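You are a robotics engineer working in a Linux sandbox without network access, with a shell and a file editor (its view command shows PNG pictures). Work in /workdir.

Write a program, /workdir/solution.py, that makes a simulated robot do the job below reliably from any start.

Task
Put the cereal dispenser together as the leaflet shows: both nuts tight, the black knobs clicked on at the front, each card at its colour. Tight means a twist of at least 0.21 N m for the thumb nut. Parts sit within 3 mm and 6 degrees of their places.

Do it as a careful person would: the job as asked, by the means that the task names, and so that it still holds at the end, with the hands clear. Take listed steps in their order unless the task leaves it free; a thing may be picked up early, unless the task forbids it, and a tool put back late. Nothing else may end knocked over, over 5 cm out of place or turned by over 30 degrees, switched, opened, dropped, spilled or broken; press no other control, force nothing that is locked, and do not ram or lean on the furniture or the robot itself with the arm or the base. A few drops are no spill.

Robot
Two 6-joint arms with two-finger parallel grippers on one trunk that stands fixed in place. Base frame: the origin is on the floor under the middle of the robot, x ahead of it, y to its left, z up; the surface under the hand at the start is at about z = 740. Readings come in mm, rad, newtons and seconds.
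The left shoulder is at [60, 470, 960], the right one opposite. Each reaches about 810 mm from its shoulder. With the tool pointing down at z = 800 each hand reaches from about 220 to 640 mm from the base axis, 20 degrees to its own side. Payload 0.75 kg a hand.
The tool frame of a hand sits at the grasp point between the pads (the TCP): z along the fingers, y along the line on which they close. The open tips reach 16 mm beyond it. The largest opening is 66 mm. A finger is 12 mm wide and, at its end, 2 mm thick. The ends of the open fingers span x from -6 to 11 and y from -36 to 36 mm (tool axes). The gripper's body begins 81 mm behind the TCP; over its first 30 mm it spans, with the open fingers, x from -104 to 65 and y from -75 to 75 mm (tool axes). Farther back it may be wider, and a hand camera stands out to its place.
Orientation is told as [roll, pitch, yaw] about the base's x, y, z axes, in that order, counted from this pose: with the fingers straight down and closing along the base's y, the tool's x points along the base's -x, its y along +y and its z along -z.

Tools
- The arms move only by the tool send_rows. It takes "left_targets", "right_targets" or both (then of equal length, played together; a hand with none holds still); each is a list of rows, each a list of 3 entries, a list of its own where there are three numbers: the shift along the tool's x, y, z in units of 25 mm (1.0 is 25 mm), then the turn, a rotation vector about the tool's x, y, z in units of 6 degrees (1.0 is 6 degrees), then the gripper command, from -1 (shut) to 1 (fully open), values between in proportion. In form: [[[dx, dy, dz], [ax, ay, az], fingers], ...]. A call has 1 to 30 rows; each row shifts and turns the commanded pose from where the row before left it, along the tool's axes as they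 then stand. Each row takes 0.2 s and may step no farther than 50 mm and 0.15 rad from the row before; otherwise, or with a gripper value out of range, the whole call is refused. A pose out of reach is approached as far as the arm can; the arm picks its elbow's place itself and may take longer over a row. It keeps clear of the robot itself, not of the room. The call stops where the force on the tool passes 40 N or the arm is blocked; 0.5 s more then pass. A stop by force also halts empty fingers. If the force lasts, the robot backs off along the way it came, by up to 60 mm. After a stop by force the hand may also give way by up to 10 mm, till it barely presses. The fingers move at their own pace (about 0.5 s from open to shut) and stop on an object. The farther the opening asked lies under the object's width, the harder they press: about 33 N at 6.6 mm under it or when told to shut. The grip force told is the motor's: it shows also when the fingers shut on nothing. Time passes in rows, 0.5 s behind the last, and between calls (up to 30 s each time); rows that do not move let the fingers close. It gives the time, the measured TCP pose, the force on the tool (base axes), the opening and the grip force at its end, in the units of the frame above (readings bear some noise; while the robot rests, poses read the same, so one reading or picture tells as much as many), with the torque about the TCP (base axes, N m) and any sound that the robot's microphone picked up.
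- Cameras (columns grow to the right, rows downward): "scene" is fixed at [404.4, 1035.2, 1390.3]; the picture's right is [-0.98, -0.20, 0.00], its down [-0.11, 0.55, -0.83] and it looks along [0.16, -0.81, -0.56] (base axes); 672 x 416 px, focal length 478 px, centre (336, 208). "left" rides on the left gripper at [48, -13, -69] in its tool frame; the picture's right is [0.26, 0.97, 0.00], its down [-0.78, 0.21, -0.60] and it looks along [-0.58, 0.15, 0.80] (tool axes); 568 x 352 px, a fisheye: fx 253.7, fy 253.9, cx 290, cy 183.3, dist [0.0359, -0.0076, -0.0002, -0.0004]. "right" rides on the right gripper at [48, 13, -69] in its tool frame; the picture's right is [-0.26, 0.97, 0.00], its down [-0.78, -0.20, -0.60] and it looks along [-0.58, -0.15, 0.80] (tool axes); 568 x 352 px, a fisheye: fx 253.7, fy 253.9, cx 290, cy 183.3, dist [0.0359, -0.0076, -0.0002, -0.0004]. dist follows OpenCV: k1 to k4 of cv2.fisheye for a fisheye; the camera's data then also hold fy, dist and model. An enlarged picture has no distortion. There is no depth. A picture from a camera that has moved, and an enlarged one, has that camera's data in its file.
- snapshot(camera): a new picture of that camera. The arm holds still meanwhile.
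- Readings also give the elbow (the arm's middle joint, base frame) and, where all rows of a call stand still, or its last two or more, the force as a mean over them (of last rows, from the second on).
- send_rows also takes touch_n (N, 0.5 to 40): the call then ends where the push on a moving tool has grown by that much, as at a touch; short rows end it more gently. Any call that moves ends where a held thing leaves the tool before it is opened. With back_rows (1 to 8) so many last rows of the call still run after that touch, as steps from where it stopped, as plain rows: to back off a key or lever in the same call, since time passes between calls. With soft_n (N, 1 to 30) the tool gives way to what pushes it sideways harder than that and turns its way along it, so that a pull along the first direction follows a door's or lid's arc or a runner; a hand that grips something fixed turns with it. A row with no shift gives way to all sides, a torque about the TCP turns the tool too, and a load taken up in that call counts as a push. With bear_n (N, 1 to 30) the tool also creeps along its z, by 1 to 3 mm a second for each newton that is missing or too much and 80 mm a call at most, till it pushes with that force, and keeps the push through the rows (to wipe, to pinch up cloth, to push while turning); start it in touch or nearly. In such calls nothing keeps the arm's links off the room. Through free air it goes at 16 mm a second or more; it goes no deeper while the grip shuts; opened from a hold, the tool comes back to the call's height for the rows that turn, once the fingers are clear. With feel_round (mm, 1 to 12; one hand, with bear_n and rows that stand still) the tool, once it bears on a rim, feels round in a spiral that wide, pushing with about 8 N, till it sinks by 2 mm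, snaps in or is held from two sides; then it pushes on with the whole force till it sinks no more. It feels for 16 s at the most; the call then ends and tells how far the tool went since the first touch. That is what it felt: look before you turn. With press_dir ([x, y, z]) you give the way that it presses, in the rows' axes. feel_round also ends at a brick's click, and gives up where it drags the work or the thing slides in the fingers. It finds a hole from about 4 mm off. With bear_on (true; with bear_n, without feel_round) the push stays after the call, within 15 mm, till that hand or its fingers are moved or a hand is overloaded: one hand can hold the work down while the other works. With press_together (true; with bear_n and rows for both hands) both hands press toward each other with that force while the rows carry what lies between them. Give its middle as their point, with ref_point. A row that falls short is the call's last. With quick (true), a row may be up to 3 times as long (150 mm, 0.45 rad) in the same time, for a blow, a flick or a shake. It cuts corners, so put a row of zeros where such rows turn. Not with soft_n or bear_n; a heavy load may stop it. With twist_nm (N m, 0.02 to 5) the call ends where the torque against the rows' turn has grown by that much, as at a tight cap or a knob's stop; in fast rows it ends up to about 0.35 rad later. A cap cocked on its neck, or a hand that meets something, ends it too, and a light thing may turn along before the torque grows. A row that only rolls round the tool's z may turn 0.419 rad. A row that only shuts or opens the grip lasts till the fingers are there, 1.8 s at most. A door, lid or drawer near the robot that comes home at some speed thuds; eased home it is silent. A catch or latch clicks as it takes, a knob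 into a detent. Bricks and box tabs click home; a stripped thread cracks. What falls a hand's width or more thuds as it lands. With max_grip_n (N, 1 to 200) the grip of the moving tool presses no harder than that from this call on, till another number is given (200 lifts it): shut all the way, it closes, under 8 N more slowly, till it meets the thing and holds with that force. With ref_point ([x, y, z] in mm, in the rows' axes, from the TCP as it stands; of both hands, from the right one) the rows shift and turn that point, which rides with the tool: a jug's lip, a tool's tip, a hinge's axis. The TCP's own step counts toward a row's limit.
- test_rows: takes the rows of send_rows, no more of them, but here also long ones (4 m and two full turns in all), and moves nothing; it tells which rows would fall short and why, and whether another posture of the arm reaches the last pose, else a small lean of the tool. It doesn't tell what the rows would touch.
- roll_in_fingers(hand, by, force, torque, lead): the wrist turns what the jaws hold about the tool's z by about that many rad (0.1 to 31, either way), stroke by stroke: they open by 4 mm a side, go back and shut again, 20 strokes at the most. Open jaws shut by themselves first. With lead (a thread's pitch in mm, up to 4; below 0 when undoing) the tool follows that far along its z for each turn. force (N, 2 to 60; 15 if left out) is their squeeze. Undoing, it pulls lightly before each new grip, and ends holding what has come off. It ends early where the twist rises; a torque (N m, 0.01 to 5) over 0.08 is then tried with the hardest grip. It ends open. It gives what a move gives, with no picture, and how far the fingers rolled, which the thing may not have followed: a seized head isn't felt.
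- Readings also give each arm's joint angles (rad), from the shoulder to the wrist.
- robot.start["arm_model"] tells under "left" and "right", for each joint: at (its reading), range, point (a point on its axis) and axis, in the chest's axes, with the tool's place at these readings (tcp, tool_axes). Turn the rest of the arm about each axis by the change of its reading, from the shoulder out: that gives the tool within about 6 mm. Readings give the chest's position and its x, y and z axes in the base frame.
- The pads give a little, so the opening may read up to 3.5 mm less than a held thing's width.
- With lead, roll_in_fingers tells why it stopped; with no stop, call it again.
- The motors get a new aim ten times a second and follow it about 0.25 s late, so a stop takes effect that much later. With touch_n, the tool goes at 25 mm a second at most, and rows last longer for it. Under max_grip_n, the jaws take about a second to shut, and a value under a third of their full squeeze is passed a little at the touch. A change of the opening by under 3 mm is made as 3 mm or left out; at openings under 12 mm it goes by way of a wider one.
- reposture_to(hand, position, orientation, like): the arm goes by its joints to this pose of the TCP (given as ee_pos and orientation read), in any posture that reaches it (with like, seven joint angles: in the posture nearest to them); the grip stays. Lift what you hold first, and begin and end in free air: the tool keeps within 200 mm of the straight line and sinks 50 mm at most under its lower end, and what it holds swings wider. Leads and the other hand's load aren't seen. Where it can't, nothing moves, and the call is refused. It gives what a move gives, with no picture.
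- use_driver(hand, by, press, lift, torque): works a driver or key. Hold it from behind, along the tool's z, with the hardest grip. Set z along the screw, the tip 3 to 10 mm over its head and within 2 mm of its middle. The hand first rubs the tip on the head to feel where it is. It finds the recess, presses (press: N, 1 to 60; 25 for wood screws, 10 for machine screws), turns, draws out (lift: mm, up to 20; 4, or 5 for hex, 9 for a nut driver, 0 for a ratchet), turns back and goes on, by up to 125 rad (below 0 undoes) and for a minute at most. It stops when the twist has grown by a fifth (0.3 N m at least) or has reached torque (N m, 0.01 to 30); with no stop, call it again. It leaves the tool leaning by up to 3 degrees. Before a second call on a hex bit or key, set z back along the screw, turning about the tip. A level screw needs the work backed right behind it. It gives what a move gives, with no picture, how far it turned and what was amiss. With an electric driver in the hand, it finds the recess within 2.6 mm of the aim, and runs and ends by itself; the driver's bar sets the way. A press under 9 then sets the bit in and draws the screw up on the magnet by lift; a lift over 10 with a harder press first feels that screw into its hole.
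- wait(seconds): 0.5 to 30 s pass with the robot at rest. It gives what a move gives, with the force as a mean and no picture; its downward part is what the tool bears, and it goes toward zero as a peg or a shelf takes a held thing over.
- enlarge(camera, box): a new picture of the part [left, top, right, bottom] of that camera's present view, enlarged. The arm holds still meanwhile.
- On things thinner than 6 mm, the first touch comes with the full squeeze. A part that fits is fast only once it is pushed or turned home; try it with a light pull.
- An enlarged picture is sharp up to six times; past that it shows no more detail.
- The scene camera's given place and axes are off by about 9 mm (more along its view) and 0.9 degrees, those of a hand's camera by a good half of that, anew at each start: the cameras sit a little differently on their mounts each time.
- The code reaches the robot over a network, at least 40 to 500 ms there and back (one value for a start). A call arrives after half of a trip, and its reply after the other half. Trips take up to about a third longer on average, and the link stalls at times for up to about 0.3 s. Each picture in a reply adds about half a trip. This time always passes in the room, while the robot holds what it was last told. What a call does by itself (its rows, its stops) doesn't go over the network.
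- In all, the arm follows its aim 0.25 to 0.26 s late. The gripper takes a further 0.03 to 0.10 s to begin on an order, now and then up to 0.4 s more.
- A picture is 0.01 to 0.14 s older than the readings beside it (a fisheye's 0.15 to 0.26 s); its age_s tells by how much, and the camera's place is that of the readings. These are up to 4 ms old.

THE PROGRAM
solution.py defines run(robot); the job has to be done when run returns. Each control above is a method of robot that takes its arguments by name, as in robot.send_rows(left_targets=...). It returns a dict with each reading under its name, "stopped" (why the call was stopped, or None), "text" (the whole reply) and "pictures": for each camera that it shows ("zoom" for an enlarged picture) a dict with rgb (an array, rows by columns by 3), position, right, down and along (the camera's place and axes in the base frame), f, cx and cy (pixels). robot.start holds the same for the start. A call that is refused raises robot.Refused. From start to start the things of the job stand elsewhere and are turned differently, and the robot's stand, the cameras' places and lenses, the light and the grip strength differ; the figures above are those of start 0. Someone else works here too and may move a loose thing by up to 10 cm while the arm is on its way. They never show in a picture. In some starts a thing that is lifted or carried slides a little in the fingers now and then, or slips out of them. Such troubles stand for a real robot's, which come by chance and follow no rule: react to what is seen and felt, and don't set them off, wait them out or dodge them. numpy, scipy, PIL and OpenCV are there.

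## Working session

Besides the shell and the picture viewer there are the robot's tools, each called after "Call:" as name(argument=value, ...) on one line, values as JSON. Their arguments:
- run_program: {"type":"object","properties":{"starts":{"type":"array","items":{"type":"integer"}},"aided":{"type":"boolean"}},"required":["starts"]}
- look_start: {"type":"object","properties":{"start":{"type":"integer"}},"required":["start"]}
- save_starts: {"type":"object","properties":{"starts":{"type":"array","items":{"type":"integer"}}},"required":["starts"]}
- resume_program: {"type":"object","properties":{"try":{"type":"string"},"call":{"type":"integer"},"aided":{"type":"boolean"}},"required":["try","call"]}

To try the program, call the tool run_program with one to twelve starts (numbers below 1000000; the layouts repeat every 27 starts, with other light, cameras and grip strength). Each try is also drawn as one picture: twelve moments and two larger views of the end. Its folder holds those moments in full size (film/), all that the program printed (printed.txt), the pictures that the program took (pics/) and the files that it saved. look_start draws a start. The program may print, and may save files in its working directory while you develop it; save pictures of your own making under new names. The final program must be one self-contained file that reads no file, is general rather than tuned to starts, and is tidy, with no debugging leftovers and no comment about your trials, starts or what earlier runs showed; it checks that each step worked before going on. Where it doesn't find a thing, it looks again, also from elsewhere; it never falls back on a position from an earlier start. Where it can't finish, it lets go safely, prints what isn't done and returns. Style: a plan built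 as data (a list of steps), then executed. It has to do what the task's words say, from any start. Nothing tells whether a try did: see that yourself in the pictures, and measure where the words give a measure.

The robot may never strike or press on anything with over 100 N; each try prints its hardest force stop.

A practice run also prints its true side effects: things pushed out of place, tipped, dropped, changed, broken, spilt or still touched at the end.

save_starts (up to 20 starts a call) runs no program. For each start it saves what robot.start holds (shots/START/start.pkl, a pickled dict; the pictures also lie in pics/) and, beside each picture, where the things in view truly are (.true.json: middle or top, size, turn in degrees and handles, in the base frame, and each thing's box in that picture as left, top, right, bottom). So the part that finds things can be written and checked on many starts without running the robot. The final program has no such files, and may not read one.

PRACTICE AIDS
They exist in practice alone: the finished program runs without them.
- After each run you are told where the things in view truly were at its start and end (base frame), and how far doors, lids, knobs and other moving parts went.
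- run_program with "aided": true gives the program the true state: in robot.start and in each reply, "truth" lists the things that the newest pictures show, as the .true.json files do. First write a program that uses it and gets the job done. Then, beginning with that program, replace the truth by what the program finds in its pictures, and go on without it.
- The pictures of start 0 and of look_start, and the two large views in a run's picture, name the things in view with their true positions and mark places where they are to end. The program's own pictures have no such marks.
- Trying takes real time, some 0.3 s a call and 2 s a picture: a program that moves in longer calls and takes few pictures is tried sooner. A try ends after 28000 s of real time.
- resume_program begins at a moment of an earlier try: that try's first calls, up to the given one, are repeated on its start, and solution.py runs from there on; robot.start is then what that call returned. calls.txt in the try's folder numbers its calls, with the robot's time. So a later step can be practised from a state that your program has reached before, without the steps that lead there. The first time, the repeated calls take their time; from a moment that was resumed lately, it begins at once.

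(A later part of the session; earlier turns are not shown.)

```bash
cd /workdir; cat src/d_vision.py src/e_arm.py
```

```text
# ------------------------------------------------------------------------------------------------
# Vision: find shapes on the table, and fit their edges to pictures.
# ------------------------------------------------------------------------------------------------


class View:
    """A picture with its camera's pose T. Blinds are (shape, pose in the camera's frame)."""

    def __init__(self, picture, camera=None):
        self.picture, self.camera, self.blinds = picture, camera, []
        self.q = self.stray = None
        self.rgb = np.ascontiguousarray(picture["rgb"])
        self.height, self.width = self.rgb.shape[:2]
        u, _, v = np.linalg.svd(np.array([picture[k] for k in ("right", "down", "along")]).T)
        self.told = pose(picture["position"], u @ v)
        self.T = self.told if camera is None else camera.T
        self.f, self.fisheye = float(picture["f"]), picture.get("model") == "fisheye"
        self.levels = {}

    def tones(self, level=0):
        """The picture on a scale that lifts dark tones, smoothed for steps of 2 ** level pixels."""
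        if level not in self.levels:
            if level == 0:
                self.levels[0] = cv2.GaussianBlur(np.log(self.rgb.astype(np.float32) + 22), (0, 0), 0.7)
            else:
                self.levels[level] = cv2.GaussianBlur(self.tones(), (0, 0), 0.5 * 2 ** level)
        return self.levels[level]

    def project(self, points):
        c = (np.asarray(points, float) - self.T[:3, 3]) @ self.T[:3, :3]
        p = self.picture
        if self.fisheye:
            r = np.hypot(c[..., 0], c[..., 1]) + 1e-9
            t = np.arctan2(r, c[..., 2])
            k = p["dist"]
            s = t * (1 + t * t * (k[0] + t * t * (k[1] + t * t * (k[2] + t * t * k[3])))) / r
            s = np.where(t < 1.06, s, 1e3)
            return np.stack([p["f"] * s * c[..., 0] + p["cx"], p["fy"] * s * c[..., 1] + p["cy"]], -1) - PIXEL
        z = np.maximum(c[..., 2], 1e-3)
        return np.stack([self.f * c[..., 0] / z + p["cx"], self.f * c[..., 1] / z + p["cy"]], -1)

    def inside(self, uv, border=3):
        return ((uv[..., 0] > border) & (uv[..., 0] < self.width - 1 - border)
                & (uv[..., 1] > border) & (uv[..., 1] < self.height - 1 - border))

    def sees(self, points, own=(), others=()):
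        """Which points are in the picture and not hidden by these (shape, pose) pairs."""
        seen = self.inside(self.project(points))
        blinds = [(shape, self.T @ T, 1.5) for shape, T in self.blinds]
        for shape, T, margin in [(*o, -0.35) for o in own] + blinds + [(*o, 0.8) for o in others]:
            if seen.any() and not shape.clear:
                back = inv(T)
                seen[seen] = ~shape.hides(apply(back, self.T[:3, 3]), apply(back, points[seen]), margin)
        return seen

    def read(self, image, uv):
        flat = np.clip(uv, -1e4, 1e4).reshape(-1, uv.shape[-2], 2).astype(np.float32)
        got = cv2.remap(image, flat, None, cv2.INTER_LINEAR, borderMode=cv2.BORDER_REPLICATE)
        return got.reshape(uv.shape[:-1] + image.shape[2:])

    def colour(self, points, own, others):
        """The median colour at those of a body's points that can be seen, or None."""
        points = points[self.sees(points, [own], others)]
        return np.median(self.read(self.rgb, self.project(points)), 0) if len(points) > 2 else None

    def edge_points(self, bodies, others, most):
        """Points spread evenly over the visible edges, with the edges' directions."""
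        eye = self.T[:3, 3]
        ends = np.concatenate([apply(T, shape.segments(apply(inv(T), eye))) for shape, T in bodies])
        steps = np.linspace(0, 1, 9)[None, :, None]
        fine = ends[:, :1] + (ends[:, 1:] - ends[:, :1]) * steps
        uv = self.project(fine)
        pixels = np.minimum(norm(np.diff(uv, axis=1), axis=2), 300)
        pixels *= self.inside(uv[:, 1:], -60) | self.inside(uv[:, :-1], -60)
        total = np.cumsum(pixels.ravel())
        if total[-1] < 30:
            return np.zeros((0, 3)), np.zeros((0, 3))
        marks = np.arange(1.5, total[-1], max(3.0, total[-1] / most))
        piece = np.searchsorted(total, marks)
        share = 1 - (total[piece] - marks) / pixels.ravel()[piece]
        edge = piece // 8
        way = ends[edge, 1] - ends[edge, 0]
        points = ends[edge, 0] + way * ((piece % 8 + share) / 8)[:, None]
        seen = self.sees(points, bodies, others)
        return points[seen], (way / norm(way, axis=1, keepdims=True))[seen]

    def gauge(self, points, ways, pivot):
        """Pixels, edge normals, and how far each point moves along its normal with a twist."""
        uv = self.project(points)
        slope = np.stack([self.project(points + 0.05 * e) - uv for e in np.eye(3)], 2) / 0.05
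        tangent = np.einsum("nij,nj->ni", slope, ways)
        tangent /= norm(tangent, axis=1, keepdims=True) + 1e-9
        normal = tangent[:, ::-1] * [1, -1]
        pull = np.clip(np.einsum("ni,nij->nj", normal, slope), -60, 60)
        return uv, normal, np.c_[pull, np.cross(points - pivot, pull)]

    def crossings(self, uv, normal, reach, level, keep=5):
        """The strongest picture edges along each normal: their offsets (pixels) and strengths."""
        step = 2 ** level
        k = np.arange(-reach - 2, reach + 3) * step
        tangent = normal[:, ::-1] * [-1, 1]
        line = uv[:, None] + k[None, :, None] * normal[:, None]
        rows = [self.read(self.tones(level), line + s * step * tangent[:, None]) for s in (-2, -1, 0, 1, 2)]
        mean = sum(rows) / 5
        across = norm(mean[:, 2:] - mean[:, :-2], axis=2)
        lengthwise = norm(rows[4] + rows[3] - rows[1] - rows[0], axis=2)[:, 1:-1] / 3
        a, b, c = across[:, :-2], across[:, 1:-1], across[:, 2:]
        backdrop = cv2.blur(across, (11, 1))[:, 1:-1]
        power = np.maximum(0, np.minimum(b - 1.6 * lengthwise[:, 1:-1], 2 * (b - 0.8 * backdrop)) - 0.004)
        strength = power / (power + 0.03) * ((b > a) & (b >= c) & self.inside(line[:, 2:-2], 1))
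        offset = k[2:-2] + step * np.clip((a - c) / (2 * (a - 2 * b + c) - 1e-9), -0.5, 0.5)
        best = np.argsort(-strength, axis=1)[:, :keep]
        return np.take_along_axis(offset, best, 1), np.take_along_axis(strength, best, 1)


PIXEL = 0.5


@dataclass
class Fit:
    move: np.ndarray        # the rigid motion that lays the bodies onto the pictures
    info: np.ndarray        # what the pictures alone tell about a twist about the pivot
    twist: np.ndarray       # the twist that the pictures alone ask for, times info
    match: float            # mean strength of the picture edges right under the model's edges
    count: int              # how many edge points were looked at
    firm: float = 0.0       # the match of those edges that fix the worst matched direction


def fit(views, bodies, pivot, cov, others=(), most=700, starts=24):
    """Move the bodies (shape, pose) as one, within the covariance, onto the pictures' edges."""
    rng = np.random.default_rng(1)
    values, vectors = np.linalg.eigh(cov)
    root = vectors * np.sqrt(np.maximum(values, 1e-12))
    z = np.zeros(6)
    scale = 1.0
    for stage in range(4):
        move = motion(root @ z, pivot)
        placed = [(shape, move @ T) for shape, T in bodies]
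        parts = []
        for view in views:
            points, ways = view.edge_points(placed, others, most if stage else most * 2 // 3)
            if len(points) < 6:
                continue
            uv, normal, J = view.gauge(points, ways, apply(move, pivot))
            doubt = scale * float(np.percentile(norm(J @ root, axis=1), 70))
            wanted = 2.8 * doubt + 3 if stage < 2 else 5
            level = int(np.clip(math.ceil(math.log2(wanted / 30)), 0, 3))
            offset, strength = view.crossings(uv, normal, int(min(40, wanted / 2 ** level + 2)), level)
            blur = np.hypot(0.8 * 2 ** level, 0.22 * norm(J[:, :3], axis=1))
            parts.append((J, offset, strength, blur, np.full(len(J), doubt)))
        if not parts:
            return Fit(np.eye(4), np.zeros((6, 6)), np.zeros(6), 0.0, 0)
        J, offset, strength, blur, doubt = (np.concatenate(p) for p in zip(*parts))
        G = J @ root
        share = min(0.25, 60 / len(J))

        def assign(steps, width):
            miss = (offset - (steps @ G.T)[..., None]).astype(np.float32)
            return miss, strength * np.exp(-0.5 * (miss / width[:, None].astype(np.float32)) ** 2)

        def worth(steps, width):
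            return share * assign(steps, width)[1].max(2).sum(1) - 0.25 * ((steps + z) ** 2).sum(1)

        steps = np.zeros((1, 6))
        widths = [1.6 * blur, blur, blur, blur]
        if stage < 2:
            wide = np.maximum(0.3 * doubt, 1.5 * blur)
            trials = rng.normal(size=(12 * starts, 6)) * scale * rng.uniform(0.4, 1.3, (12 * starts, 1))
            steps = np.vstack([steps, trials[np.argsort(-worth(trials, wide))[:starts >> stage]]])
            widths = [wide ** (1 - t) * blur ** t for t in (0, 0, 0.2, 0.4, 0.6, 0.8, 1, 1)]
        for width in widths:
            miss, near = assign(steps, width)
            near = near ** 2
            total = near.sum(2)
            pull = (near * miss).sum(2) / (total + 1e-9)
            weight = share * total / (total + 0.05) / width ** 2
            H = np.einsum("mn,ni,nj->mij", weight, G, G, optimize=True) + np.eye(6)
            steps = steps + 1.3 * np.linalg.solve(H, ((weight * pull) @ G - steps - z)[..., None])[..., 0]
        best = steps[np.argmax(worth(steps, blur))]
        z = z + best
        scale *= 0.35
    info = (J.T * weight[0]) @ J
    twist = root @ z
    under = assign(best[None], blur)[1].max(2)[0]
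    shares = np.square(J[:, :3] / (norm(J[:, :3], axis=1, keepdims=True) + 1e-9) @ bodies[0][1][:3, :3]).T
    firm = ((shares @ under + 4 * under.mean()) / (shares.sum(1) + 4)).min()
    return Fit(motion(twist, pivot), info, info @ twist + np.linalg.pinv(root.T) @ z, float(under.mean()), len(J), float(firm))


class Floor:
    """The edges that some views show on level planes over a window (x0, x1, y0, y1) of the table."""

    def __init__(self, views, window, cell=2.0, others=()):
        self.views, self.cell, self.others, self.fields = views, cell, others, {}
        self.xs, self.ys = np.arange(window[0], window[1], cell), np.arange(window[2], window[3], cell)

    def field(self, z):
        """Edge strength times the cosine and sine of twice the direction, z over the table."""
        if z in self.fields:
            return self.fields[z]
        size = len(self.xs), len(self.ys)
        xs, ys = (v[0] + self.cell * (1.5 + 4 * np.arange(-(-len(v) // 4))) for v in (self.xs, self.ys))
        grid = np.stack([*np.meshgrid(xs, ys), np.full((len(ys), len(xs)), TABLE + z)], -1)
        total, weights = np.zeros((size[1], size[0], 2), np.float32), np.full(size[::-1], 0.25, np.float32)

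        def fine(coarse):
            return cv2.resize(coarse.astype(np.float32), None, fx=4, fy=4)[:size[1], :size[0]]

        for view in self.views:
            seen = view.sees(grid.reshape(-1, 3), others=self.others).reshape(grid.shape[:2])
            seen = cv2.erode(seen.astype(np.uint8), np.ones((3, 3), np.uint8))
            if seen.sum() < 4:
                continue
            rays = grid - view.T[:3, 3]
            pixels = self.cell * view.f * np.abs(rays[..., 2]) ** 0.5 / norm(rays, axis=2) ** 1.5
            level = int(np.clip(round(math.log2(np.median(pixels[seen > 0]))), 0, 2))
            image = view.read(view.tones(level), fine(view.project(grid)))
            gx, gy = cv2.Sobel(image, cv2.CV_32F, 1, 0, scale=0.25), cv2.Sobel(image, cv2.CV_32F, 0, 1, scale=0.25)
            a, b = (cv2.transform(m, np.ones((1, 3), np.float32)) for m in (gx * gx - gy * gy, 2 * gx * gy))
            square = cv2.magnitude(a, b) + 1e-9
            power = np.maximum(0, np.sqrt(square) - 0.9 * cv2.blur(np.sqrt(square), (7, 7)) - 0.002)
            weight = fine(seen * np.minimum(1, pixels) ** 2)
            total += cv2.merge([a, b]) * (weight * power / (power + 0.02) / square)[..., None]
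            weights += weight
        self.fields[z] = cv2.split(cv2.GaussianBlur(total / weights[..., None], (0, 0), 0.9))
        return self.fields[z]

    def search(self, kind, count):
        """The likeliest upright poses of such a thing on the table, best first, with their scores."""
        ends = np.array(kind.shape.outline, float)
        reach = norm(ends[..., :2], axis=2).max()
        pad = int(reach / self.cell) + 2
        length = norm(ends[:, 1] - ends[:, 0], axis=1)
        marks = (np.arange(72) + 0.5) * length.sum() / 72
        edge = np.searchsorted(np.cumsum(length), marks)
        way = (ends[edge, 1] - ends[edge, 0]) / length[edge, None]
        points = ends[edge, 1] - way * (np.cumsum(length)[edge] - marks)[:, None]
        heights = 3 * (points[:, 2] / 3).round()
        fields = {z: [np.pad(part, pad) for part in self.field(z)] for z in np.unique(heights)}
        rows, columns = len(self.ys), len(self.xs)
        best, best_yaw = np.full((rows, columns), -1e9, np.float32), np.zeros((rows, columns), np.float32)
        first, span = (-110 * DEG, 40 * DEG) if kind is LEAFLET else (0, kind.period)
        turns = max(1, math.ceil(span * reach / (2.6 * self.cell)))
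        for yaw in first + np.arange(turns) * span / turns:
            total = np.zeros((rows, columns), np.float32)
            cells = np.rint(points @ rz(yaw).T / self.cell).astype(int) + pad
            phase = 2 * (np.arctan2(way[:, 1], way[:, 0]) + yaw) + math.pi
            for (i, j, _), z, a in zip(cells, heights, phase):
                for part, factor in zip(fields[z], (math.cos(a), math.sin(a))):
                    cv2.scaleAdd(part[j:j + rows, i:i + columns], factor, total, total)
            best_yaw[total > best] = yaw
            best = np.maximum(best, total)
        found = []
        for _ in range(count):
            j, i = np.unravel_index(np.argmax(best), best.shape)
            found.append((float(best[j, i]) / len(points), on_table(self.xs[i], self.ys[j], float(best_yaw[j, i]))))
            cv2.circle(best, (int(i), int(j)), int(np.clip(0.4 * reach, 16, 60) / self.cell), -1e9, -1)
        return found
# ------------------------------------------------------------------------------------------------
# One arm: its kinematics with calibrated errors, its hand's shape, and moves that allow for friction.
# ------------------------------------------------------------------------------------------------

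DOWN = np.diag([-1.0, 1.0, -1.0])
UPPER_ARM, FOREARM, WRIST = np.array([59.55, 0.0, 300.0]), 300.0, 199.7
LOWEST = np.array([-2.0, -1.6, 0.5, -2.95, 0.22, -2.95])
HIGHEST = np.array([2.0, 1.17, 2.95, 2.95, 2.13, 2.95])
WIDE = 66.0
# Standard deviations of an arm's errors: the joints' zeros, the shoulder's pose, the tool's pose, and
# what the joints stray beyond that from one posture to the next.
STRAY = np.array([0.7, 1.0, 1.0, 2.0, 2.0, 2.0]) * 1e-3
ARM_DOUBT = np.r_[np.array([1, 1, 1, 3.5, 3.5, 3.5]) * DEG, [2.0] * 3, [0.3 * DEG] * 3,
                  [1.0] * 3, [0.25 * DEG] * 3, STRAY]


def aimed(yaw, tilt=0.0):
    """The tool's axes: fingers down, then leaning by tilt in the direction yaw, camera trailing."""
    return rz(yaw) @ ry(-tilt) @ DOWN


def finger_point(side, width, x, z, out=0.0):
    return np.array([x, side * (width / 2 + 0.3 + 0.0962 * (16 - z) + out), z])


def finger_edges(width):
    """The straight edges of both fingers that the hand's camera sees, in the tool's frame."""
    s = Shape(clear=True)
    for k in (-1, 1):
        at = functools.partial(finger_point, k, width)
        s.line(at(7.5, 16, 1.4), at(18.3, -39.6, 20.5))
        s.line(at(7.5, 16), at(18.3, -39.6))
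        s.sides([at(7.5, 16), at(-2.5, 16), at(1.15, -2), at(1.15, -2)],
                [at(-2.5, 16), at(-27.3, -53.6), at(-17.1, -53.6), at(9.8, -45.6)])
    return s


@functools.lru_cache(None)
def jaws_shape(width):
    """The solids of the fingers, in the tool's frame."""
    s = Shape()
    for k in (-1, 1):
        tip, waist, root = (16, -2.5, 7.5, 1.6), (-40, -22.5, 18.4, 21), (-81, -30, 24, 22)
        for rings in ((tip, waist), (waist, (-50, -26, 27, 22), root)):
            s.solid([finger_point(k, width, x, z, out) for z, *xs, thick in rings for x in xs for out in (0, thick)])
    return s


@functools.lru_cache(None)
def palm_shape(sign):
    """The solids of the hand's body and its cameras, in the tool's frame."""
    s = Shape()
    s.block(-25, 25, -78, 78, -112, -81)
    s.block(-32, 32, -32, 32, -225, -112)
    s.block(-104, -30, -24, 24, -150, -81)
    s.block(34, 66, 13 * sign - 17, 13 * sign + 17, -125, -64)
    return s


def link_shapes():
    column, upper, fore = Shape(), Shape(), Shape()
    column.block(-75, 75, -75, 75, -130, 45)
    upper.block(-35, 35, -55, 55, 0, 330)
    upper.block(-35, 95, -55, 55, 265, 335)
    fore.block(-32, 32, -50, 50, -30, 200)
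    fore.block(-30, 30, -42, 42, 200, 325)
    return column, upper, fore


LINKS = link_shapes()


class Frame:
    """A pose that is given in its parent's frame, and that pictures correct."""
    size = 6

    def __init__(self):
        self.parent, self.local = None, np.eye(4)

    @property
    def T(self):
        return self.local if self.parent is None else self.parent.T @ self.local

    def slopes(self, pivot):
        return carry(self.T, pivot)

    def nudge(self, by):
        self.local = self.local @ motion(by, np.zeros(3))


class Arm(Frame):
    size = len(ARM_DOUBT)

    def __init__(self, robot, side):
        super().__init__()
        self.robot, self.side = robot, side
        self.sign = 1 if side == "right" else -1
        self.shoulder = np.array([60.0, -470.0 * self.sign, 960.0])
        self.errors = np.zeros(self.size)
        self.nudge(0.0)
        self.camera, self.held, self.lost = Frame(), None, False
        self.read(robot.start)
        self.opening, self.looked_from = min(WIDE, self.width), self.q
        self.command, self.aim, self.goal = self.reading, self.q, self.q
        self.way, self.edges = np.zeros(6), np.zeros((2, 6))

    @property
    def T(self):
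        return self.tool(self.q)

    def nudge(self, by):
        self.errors = self.errors + by
        self.zeros = self.errors[:6] + self.errors[18:]
        self.base, self.tip = motion(self.errors[6:12], self.shoulder), motion(self.errors[12:18], np.zeros(3))

    def read(self, reply):
        roll, pitch, yaw = reply[f"{self.side}_orientation"]
        self.reading = pose(reply[f"{self.side}_ee_pos"], rz(yaw) @ ry(pitch) @ rx(roll) @ DOWN)
        self.q = np.delete(np.array(reply[f"{self.side}_joint angles"], float), 2)
        self.width = reply[f"{self.side}_gripper_width"]
        self.squeeze = reply[f"{self.side}_grasp_force"]
        self.force = np.array(reply[f"{self.side}_ft_force"])
        self.reply = reply
        return reply

    def lose_aim(self):
        """After a call that set the commanded pose by itself, go on from where it is likely to be."""
        self.way, self.edges, self.lost = np.zeros(6), np.zeros((2, 6)), True
        self.aim = self.q + self.lead(self.q, self.way)
        self.command = self.links(self.aim)[0]

    def links(self, q):
        """The frames at the shoulder, elbow, wrist and tool, and the six axes, without errors."""
        turn = rz(self.sign * q[0])
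        elbow = self.shoulder + turn @ ry(q[1]) @ UPPER_ARM
        fore = turn @ ry(q[1] + q[2])
        wrist = elbow + fore[:, 2] * FOREARM
        rolled = fore @ rz(self.sign * q[3])
        R = rolled @ ry(q[4]) @ rz(self.sign * q[5])
        axes = [self.sign * UP, turn[:, 1], turn[:, 1], self.sign * fore[:, 2], rolled[:, 1], self.sign * R[:, 2]]
        return pose(wrist + R[:, 2] * WRIST, R), [self.shoulder, self.shoulder, elbow, wrist, wrist, wrist], axes

    def tool(self, q):
        """Where the tool truly is at these joint readings."""
        return self.base @ self.links(q + self.zeros)[0] @ self.tip

    def bodies(self, q, width):
        """The solids of the jaws, the palm and the links, as (shape, pose)."""
        q = q + self.zeros
        T, points, _ = self.links(q)
        turn = rz(self.sign * q[0])
        poses = pose(points[0], turn), pose(points[0], turn @ ry(q[1])), pose(points[2], turn @ ry(q[1] + q[2]))
        T = self.base @ T @ self.tip
        return [(jaws_shape(2 * round(width / 2)), T), (palm_shape(self.sign), T), *zip(LINKS, poses)]

    def slopes(self, pivot):
        """How the tool moves about the pivot with each of the errors; the first six are the joints."""
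        T, points, axes = self.links(self.q + self.zeros)
        joints = np.vstack([np.cross(axes, pivot - np.array(points)).T, np.array(axes).T])
        return np.hstack([joints, carry(pose(self.shoulder), pivot), carry(T, pivot), joints])

    def solve(self, T):
        """The joint readings at which the tool truly is at T, or None."""
        T = inv(self.base) @ T @ inv(self.tip)
        x, y, z = T[:3, 3] - T[:3, 2] * WRIST - self.shoulder
        upper, crook = norm(UPPER_ARM), math.atan2(UPPER_ARM[0], UPPER_ARM[2])
        c = (x * x + y * y + z * z - upper ** 2 - FOREARM ** 2) / (2 * upper * FOREARM)
        if abs(c) >= 1:
            return None
        bend, turn = math.acos(c), math.atan2(y, x)
        lean = math.atan2(math.hypot(x, y), z) - math.atan2(FOREARM * math.sin(bend), upper + FOREARM * c)
        M = (rz(turn) @ ry(lean + bend)).T @ T[:3, :3]
        q = np.array([self.sign * turn, lean - crook, bend + crook, self.sign * math.atan2(M[1, 2], M[0, 2]),
                      math.acos(min(1, max(-1, M[2, 2]))), self.sign * math.atan2(M[2, 1], -M[2, 0])])
        q -= self.zeros
        return q if np.all(q >= LOWEST) and np.all(q <= HIGHEST) else None

    def line(self, q, T, step=12.0):
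        """Joint readings along the straight line from the tool's pose at q to T, or None."""
        start = self.tool(q)
        length, turn = apart(start, T)
        count = max(1, math.ceil(max(length, 120 * turn) / step))
        path = [q] + [self.solve(blend(start, T, k / count)) for k in range(1, count + 1)]
        if any(p is None for p in path) or np.abs(np.diff(path, axis=0)).max() > 0.6:
            return None
        return path[1:]

    def lead(self, q, way):
        """How far each joint's command has to lead it while it moves that way."""
        out = norm((self.links(q)[1][3] - self.shoulder)[:2])
        band = np.array([0.003, 0.004 + 3.4e-5 * out, 0.009, 0.004, 0.005, 0.003])
        learnt = np.where(way > 0, self.edges[1], np.where(way < 0, self.edges[0], self.edges.mean(0)))
        return np.array([0, -5.3e-5 * out, -0.004, 0, 0, 0]) + way * band + learnt

    def rows(self, aims, opening):
        """Rows that take the commanded pose through these joint aims."""
        rows = []
        for aim in aims:
            start, end = self.command, self.links(aim)[0]
            length, turn = apart(start, end)
            count = max(1, math.ceil(max(length / 49, turn / 0.148)))
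            for k in range(1, count + 1):
                T = blend(start, end, k / count)
                D = inv(self.command) @ T
                rows.append([list(D[:3, 3] / 25), list(rotvec(D[:3, :3]) / (6 * DEG)), opening / 33 - 1])
                self.command = T
        self.aim, self.opening = aims[-1], opening
        return rows

    def send(self, rows, **options):
        for first in range(0, len(rows), 30):
            reply = self.read(self.robot.send_rows(**{f"{self.side}_targets": rows[first:first + 30]}, **options))
            if reply["stopped"]:
                self.lose_aim()
                return reply["stopped"]
        return None

    def paced(self, path, speed):
        """The path in rows of 0.2 s at this speed (mm/s), with a gentle start and end."""
        fine = np.vstack([np.linspace(a, b, 2 + int(np.abs(b - a).max() / 0.05))[1:] for a, b in zip(path, path[1:])])
        fine = np.vstack([path[:1], fine])
        poses = [self.links(q)[0] for q in fine]
        steps = [max(length, 330 * turn) + 1e-9 for length, turn in map(apart, poses, poses[1:])]
        along = np.r_[0, np.cumsum(np.maximum(steps, 220 * np.abs(np.diff(fine, axis=0)).max(1)))]
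        marks, left, step = [], along[-1], min(3.0, speed / 5)
        while left > 0:
            marks.append(left)
            left -= min(step, max(12.0, left / 2))
            step = min(2.2 * step, speed / 5)
        return [np.array([np.interp(m, along, joint) for joint in fine.T]) for m in marks[::-1]]

    def follow(self, path, speed=220.0, opening=None, learn=True, start=None, **options):
        """Move through these joint readings. Tells why the robot stopped short, or None."""
        start = last = self.q if start is None else start
        self.goal, aims = path[-1], []
        for q in self.paced(np.array([start, *path]), speed):
            moves = np.abs(q - last) > 0.0009
            self.way = np.where(moves, np.sign(q - last), self.way)
            last = np.where(moves, q, last)
            aims.append(q + self.lead(q, self.way))
        stopped = self.send(self.rows(aims + aims[-1:] * 2, self.opening if opening is None else opening), **options)
        if learn and not stopped:
            miss = np.clip(path[-1] - self.q, -0.02, 0.02)
            far = np.abs(self.q - start).max() > 0.12
            for row, way in enumerate((-1, 1)):
                self.edges[row] += miss * np.where(self.way == way, 0.6, 0.5 if far else 0.15)
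        return stopped

    def settle(self, T, tolerance=1.0, point=(0, 0, 16), tries=5):
        """Correct the last move till the point (tool axes) is where it would be with the tool at T."""
        q = self.solve(T)
        for left in range(tries, -1, -1):
            now = self.T
            miss = apply(now, point) - apply(T, point)
            miss = max(norm(miss[:2]), abs(miss[2]) / 2.5, 60 * apart(now, T)[1])
            if miss < tolerance or not left or q is None or self.follow([q], 60):
                return miss

    def grip(self, opening, **options):
        self.send(self.rows([self.aim], opening), **options)
        return self.width

    def rest(self, seconds=0.5):
        return self.read(self.robot.wait(seconds=seconds))

    def restate(self):
        """Tell the robot anew where the hand, free in the air, is to be, so that the command is known."""
        self.lose_aim()
        angles = list(Rotation.from_matrix(self.command[:3, :3] @ DOWN).as_euler("xyz"))
        self.read(self.robot.reposture_to(hand=self.side, position=list(self.command[:3, 3]), orientation=angles,
                                          like=list(np.insert(self.q, 2, 0.0))))
        self.lost = False
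```

```bash
cd /workdir; cat src/f_world.py src/g_room.py
```

```text
# ------------------------------------------------------------------------------------------------
# What the program believes: one Kalman filter over the arms' errors, the cameras and the things.
# ------------------------------------------------------------------------------------------------

ON_TABLE = np.array([1.0, 1.0, 0.0]), np.array([0.0, 0.0, 1.0])     # how a resting thing can shift and turn


class Thing(Frame):
    def __init__(self, kind):
        super().__init__()
        self.kind, self.seat, self.grip = kind, None, None

    @property
    def body(self):
        return self.kind.shape, self.T

    @property
    def middle(self):
        return apply(self.T, self.kind.shape.middle)

    @property
    def footprint(self):
        return self.kind.footprint(self.T)


def doubts(shift, turn):
    return np.r_[np.broadcast_to(shift, 3), np.broadcast_to(turn, 3) * DEG]


class World:
    def __init__(self, robot):
        self.robot = robot
        self.arms = self.left, self.right = Arm(robot, "left"), Arm(robot, "right")
        self.scene = Frame()
        self.mounts = {arm.side: inv(arm.reading) @ View(robot.start["pictures"][arm.side]).told for arm in self.arms}
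        self.reset()

    def reset(self):
        """Know nothing but what the robot tells."""
        self.frames, self.P = [], np.zeros((0, 0))
        self.things, self.table = [], None
        self.gauged = dict.fromkeys(self.mounts, False)
        self.put(self.scene, None, View(self.robot.start["pictures"]["scene"]).told, (9, 9, 16), 0.9)
        for arm in self.arms:
            arm.nudge(-arm.errors)
            self.admit(arm, ARM_DOUBT)
            self.put(arm.camera, arm, arm.T @ self.mounts[arm.side], (4.5, 4.5, 9), 0.45)

    def block(self, frame):
        first = sum(f.size for f in self.frames[:self.frames.index(frame)])
        return slice(first, first + frame.size)

    def admit(self, frame, sigmas):
        """Give the frame these standard deviations, unrelated to all else."""
        if frame not in self.frames:
            self.frames.append(frame)
            self.P = np.pad(self.P, (0, frame.size))
        at = self.block(frame)
        self.P[at], self.P[:, at] = 0, 0
        self.P[at, at] = np.diag(np.square(sigmas))

    def put(self, frame, parent, T, shift, turn):
        """Believe the frame to be at T and to ride with the parent, within mm and degrees in its own axes."""
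        frame.parent, frame.local = parent, T if parent is None else inv(parent.T) @ T
        self.admit(frame, doubts(shift, turn))

    def rest(self, thing, T, shift, turn):
        """Believe the thing to stand on the table at T."""
        self.put(thing, None, on_table(T[0, 3], T[1, 3], yaw_of(T)), shift * ON_TABLE[0] + [0, 0, 0.2],
                 turn * ON_TABLE[1] + [0.05, 0.05, 0])
        if thing not in self.things:
            self.things.append(thing)
        return thing

    def loosen(self, frame, shift, turn, about=None):
        """Allow that the frame has moved by about so many mm and degrees, in its own axes or in these."""
        at = self.block(frame)
        self.P[at, at] += spread(np.eye(4) if about is None else inv(frame.T) @ about, shift, turn, np.zeros(3))

    def stray(self, arm):
        """The more an arm has moved since the last picture, the less is known of how it strays."""
        moved = np.abs(arm.q - arm.looked_from).max()
        if moved > 0.002:
            kept = 0.85 * math.exp(-moved / 0.5)
            at = slice(self.block(arm).stop - 6, self.block(arm).stop)
            self.P[at] *= kept
            self.P[:, at] *= kept
            self.P[at, at] += np.diag((1 - kept ** 2) * STRAY ** 2)
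            arm.nudge(np.r_[np.zeros(18), (kept - 1) * arm.errors[18:]])
            arm.looked_from = arm.q

    def slopes(self, frame, pivot):
        H = np.zeros((6, len(self.P)))
        while frame is not None:
            if frame in self.frames:
                H[:, self.block(frame)] = frame.slopes(pivot)
            frame = frame.parent
        return H

    def doubt(self, frame, other, pivot):
        """The covariance of the frame's pose as seen from the other, and its slopes."""
        H = self.slopes(frame, pivot) - self.slopes(other, pivot)
        return H @ self.P @ H.T, H

    def learn(self, H, found, floor):
        """Take in a fit, trusting it no more than to the floor's standard deviations."""
        S = H @ self.P @ H.T + np.diag(floor ** 2)
        gain = self.P @ H.T @ np.linalg.inv(np.eye(6) + found.info @ S)
        change = gain @ found.twist
        self.P -= gain @ found.info @ H @ self.P
        self.P = (self.P + self.P.T) / 2
        for frame in self.frames:
            frame.nudge(change[self.block(frame)])

    def of(self, kind):
        return [thing for thing in self.things if thing.kind is kind]

    def riding(self, thing):
        """The things that sit on this one, directly or not."""
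        return [t for child in self.things if child.parent is thing for t in (child, *self.riding(child))]

    def other(self, arm):
        return self.left if arm is self.right else self.right

    def bodies(self, but=()):
        return [thing.body for thing in self.things if thing not in but]

    def view(self, picture, arm=None):
        """A view of the picture that was just taken by this arm's camera, or by the scene camera."""
        for each in self.arms:
            self.stray(each)
        view = View(picture, arm.camera if arm else self.scene)
        if arm:
            view.q, view.stray = arm.q, arm.errors[18:]
        for each in self.arms:
            bodies = each.bodies(each.q, each.width)
            view.blinds += [(shape, inv(view.T) @ T) for shape, T in (bodies[:1] if each is arm else bodies)]
        return view

    def recall(self, view):
        """Bring a view's pose up to date, also if its arm has moved on since."""
        arm = view.camera.parent
        view.T = view.camera.T if arm is None else arm.tool(view.q + view.stray - arm.errors[18:]) @ view.camera.local
        return view

    @contextlib.contextmanager
    def back_at(self, view):
        """Within this, the view's arm counts as being where it took the picture."""
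        arm = view.camera.parent or self.left
        now, arm.q = arm.q, arm.q if view.q is None else view.q
        self.stray(arm)
        view.stray = arm.errors[18:]
        yield self.recall(view)
        view.stray, arm.q = arm.errors[18:], now

    def sight(self, view, things, least=0.3, floor=0.15, **effort):
        """Fit the things, which move as one, to the view, and learn from it if their edges match."""
        with self.back_at(view):
            pivot = np.mean([thing.middle for thing in things], 0)
            cov, H = self.doubt(things[0], view.camera, pivot)
            floors = floor * np.r_[[1.0] * 3, [1 / things[0].kind.shape.radius] * 3]
            found = fit([view], [thing.body for thing in things], pivot, 1.5 * cov + np.diag(4 * floors ** 2),
                        self.bodies(things), **effort)
            if found.match >= least and found.count >= 20:
                self.learn(H, found, floors)
        return found

    def anchor(self, view, thing, T):
        """Take in that the view, as it is posed now, shows the thing at about T, far from where it was expected."""
        seen, before = inv(view.T) @ T, self.P
        for _ in range(4):
            with self.back_at(view):
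                self.P, pivot = before.copy(), thing.middle
                info = np.diag(doubts(1.5, 0.8) ** -2)
                twist = twist_of(view.T @ seen @ inv(thing.T), pivot)
                self.learn(self.doubt(thing, view.camera, pivot)[1], Fit(None, info, info @ twist, 1, 0), np.zeros(6))
# ------------------------------------------------------------------------------------------------
# Clearance and travel. The room is a map of heights, so the way straight up from a clear pose is clear.
# ------------------------------------------------------------------------------------------------

LEEWAY = 55.0       # what the arms keep between them


class Trouble(Exception):
    """A step went wrong in a way that trying it again may mend."""


class Grid:
    """Square cells over all of the table."""
    CORNER, EXTENT = np.array([0.0, -900.0]), np.array([1080.0, 1800.0])

    def __init__(self, cell):
        self.cell, self.size = cell, np.rint(self.EXTENT / cell).astype(int)

    def cells(self, points):
        return np.clip(np.rint((points[..., :2] - self.CORNER) / self.cell).astype(np.int32), 0, self.size - 1)

    def read(self, image, points):
        cells = self.cells(points)
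        return image[..., cells[..., 0], cells[..., 1]]

    def paint(self, image, points, value):
        """Fill the points' convex hull."""
        return cv2.fillConvexPoly(image, cv2.convexHull(self.cells(points)[:, ::-1].astype(np.int32)), value)


class Room:
    GRID = Grid(3.0)

    def __init__(self, w, arm, touched=(), gone=(), alone=False):
        """The room as this arm finds it, or would without the other. Its fingers may meet the touched things."""
        self.arm, self.other = arm, []
        other = w.other(arm)
        if not alone:
            self.expect(other, other.q)
        gone = [*gone, arm.held, other.held]
        self.loose = cv2.dilate(self.heights(w.bodies(gone)), cv2.getStructuringElement(cv2.MORPH_ELLIPSE, (9, 9)))
        self.tight = cv2.dilate(self.heights(w.bodies([*gone, *touched])), np.ones((3, 3), np.uint8))

    def expect(self, other, q):
        """Also keep clear of the other arm at these joint readings."""
        self.other += other.bodies(q, other.width)
        if other.held:
            self.other.append((other.held.kind.shape, other.tool(q) @ other.held.local))

    def heights(self, bodies):
        top = np.full(self.GRID.size, TABLE, np.float32)
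        for hull in sorted((apply(T, h) for shape, T in bodies for h in shape.hulls), key=lambda h: h[:, 2].max()):
            self.GRID.paint(top, hull, float(hull[:, 2].max()))
        top[:50] = TABLE + 90       # the robot's own stand
        return top

    def above(self, heights, points):
        return float((points[:, 2] - self.GRID.read(heights, points)).min())

    def points(self, q, width):
        """Points on the fingers, on the palm and forearm, and on the load."""
        jaws, palm, _, _, forearm = self.arm.bodies(q, width)
        held = self.arm.held
        return (apply(jaws[1], jaws[0].skin(7)), np.vstack([apply(T, shape.skin(22)) for shape, T in (palm, forearm)]),
                apply(jaws[1] @ held.local, held.kind.shape.skin(14)) if held else np.zeros((0, 3)))

    def leeway(self, q, width):
        """How far the arm is from the other one, at least; up to 100."""
        fingers, rest, load = self.points(q, width)
        points = np.vstack([fingers[::4], rest, load])
        distances = [100.0]
        for shape, T in self.other:
            near = points[norm(points - apply(T, shape.middle), axis=1) < shape.radius + 100]
            distances += [float(shape.distance(apply(inv(T), near)).min())] if len(near) else []
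        return min(distances)

    def clear(self, q, width, travelling=False):
        """Whether the arm is clear of the things; when travelling, well clear, with its load."""
        fingers, rest, load = self.points(q, width)
        if travelling:
            return self.above(self.loose, np.vstack([rest, fingers[::2], load])) >= 16
        return self.above(self.tight, fingers) >= 0.5 and self.above(self.loose, rest) >= 4

    def passable(self, a, b, width, leeway):
        count = 2 + int(np.abs((b - a) * [1, 1, 1, 0.5, 0.5, 0.35]).max() / 0.035)
        path = [a + (b - a) * k / (count - 1) for k in sorted(range(count), key=lambda k: (k % 4 != 2, k))]
        return all(self.clear(q, width, True) and self.leeway(q, width) >= leeway for q in path)


def rising(arm, q, height):
    """Joint readings on the way up from q; where the arm can't go straight up, the hand draws back too."""
    path, T = [q], arm.tool(q)
    inward = unit((arm.shoulder - T[:3, 3]) * [1, 1, 0])
    for _ in range(round(height / 15)):
        for back in (0, 5, 12, 25):
            step = arm.solve(shifted(T, 15 * UP + back * inward))
            if step is not None and np.abs(step - path[-1]).max() < 0.5:
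                break
        else:
            step = path[-1] - [0, 0.03, 0, 0, 0, 0]
        path.append(step)
        T = arm.tool(step)
    return path


def route(w, arm, goal, width, leeway=LEEWAY):
    """A clear way for the arm to the goal's joint readings: up, across and down."""
    room = Room(w, arm)
    if room.leeway(goal, width) < leeway:
        return None
    leeway = min(leeway, room.leeway(arm.q, width)) - 4
    ends = [rising(arm, q, 330) for q in (arm.q, goal)]
    lowest = [next((k for k, q in enumerate(path) if room.clear(q, width, True)), None) for path in ends]
    if None in lowest:
        return None
    home = arm.solve(parked(arm))
    for extra, detour in itertools.product((0, 2, 4, 7, 10, 14, 19), (False, True)):
        up, down = (path[:max(k, min(k + extra, extra + 2)) + 1] for path, k in zip(ends, lowest))
        across = [up[-1], down[-1]]
        if detour:
            if extra < 7:
                continue
            across[1:1] = [np.r_[q[0], home[1:3], q[3:]] for q in across]
        if (all(room.passable(a, b, width, leeway) for a, b in zip(across, across[1:]))
                and all(room.leeway(q, width) >= leeway for q in up + down)):
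            return up[1:] + across[1:-1] + down[::-1]
    return None


def parked(arm):
    return pose((300, arm.shoulder[1], 1050), aimed(0))


def move(arm, path, speed, **how):
    """Follow the path, and raise Trouble if the robot stops short."""
    if path is None:
        raise Trouble("a pose is out of reach")
    stopped = arm.follow(path, speed, **how)
    if stopped:
        raise Trouble(f"the {arm.side} arm stopped: {stopped}")


def travel(w, arm, T, opening=None, leeway=LEEWAY):
    """Take the tool to T over all things, sending the other arm out of the way if need be."""
    goal = arm.solve(T)
    if goal is None:
        raise Trouble("a pose is out of reach")
    if np.abs(goal - arm.q).max() < 0.02 and opening in (None, arm.opening):
        return
    width = max(arm.width, opening or 0)
    if arm.lost:
        room, path = Room(w, arm), rising(arm, arm.q, 330)
        free = next((k for k, q in enumerate(path) if room.clear(q, width, True)), 4)
        move(arm, path[1:free + 3], 100, learn=False)
        arm.restate()
    path = route(w, arm, goal, width, leeway)
    other = w.other(arm)
    if path is None and apart(other.T, parked(other))[0] > 30 and apart(T, parked(arm))[0] > 1:
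        travel(w, other, parked(other))
        path = route(w, arm, goal, width, leeway)
    if path is None:
        raise Trouble("no clear way was found")
    if opening is not None and opening != arm.opening and len(path) > 5 and arm.T[2, 3] < TABLE + 290:
        move(arm, path[:4], 200, learn=False)
        path = path[4:]
    move(arm, path, 220 if arm.held else 300, opening=opening)


def make_room(w, arm, path):
    """Send the other arm away if it is near where this one is to go."""
    room, other = Room(w, arm), w.other(arm)
    if min(room.leeway(q, WIDE) for q in path) < LEEWAY:
        travel(w, other, parked(other))


def slide(arm, T, speed=60.0, **how):
    """Take the tool straight to T."""
    move(arm, arm.line(arm.q, T), speed, **how)


def gazing(arm, eye, point):
    """The tool's pose at which its camera is at the eye and has the point in the clear."""
    ray = np.asarray(point, float) - eye
    R = aimed(math.atan2(ray[1], ray[0]) + 8 * DEG * arm.sign, angle_between(ray, -UP) - 17 * DEG)
    return pose(eye - R @ arm.camera.local[:3, 3], R)
```

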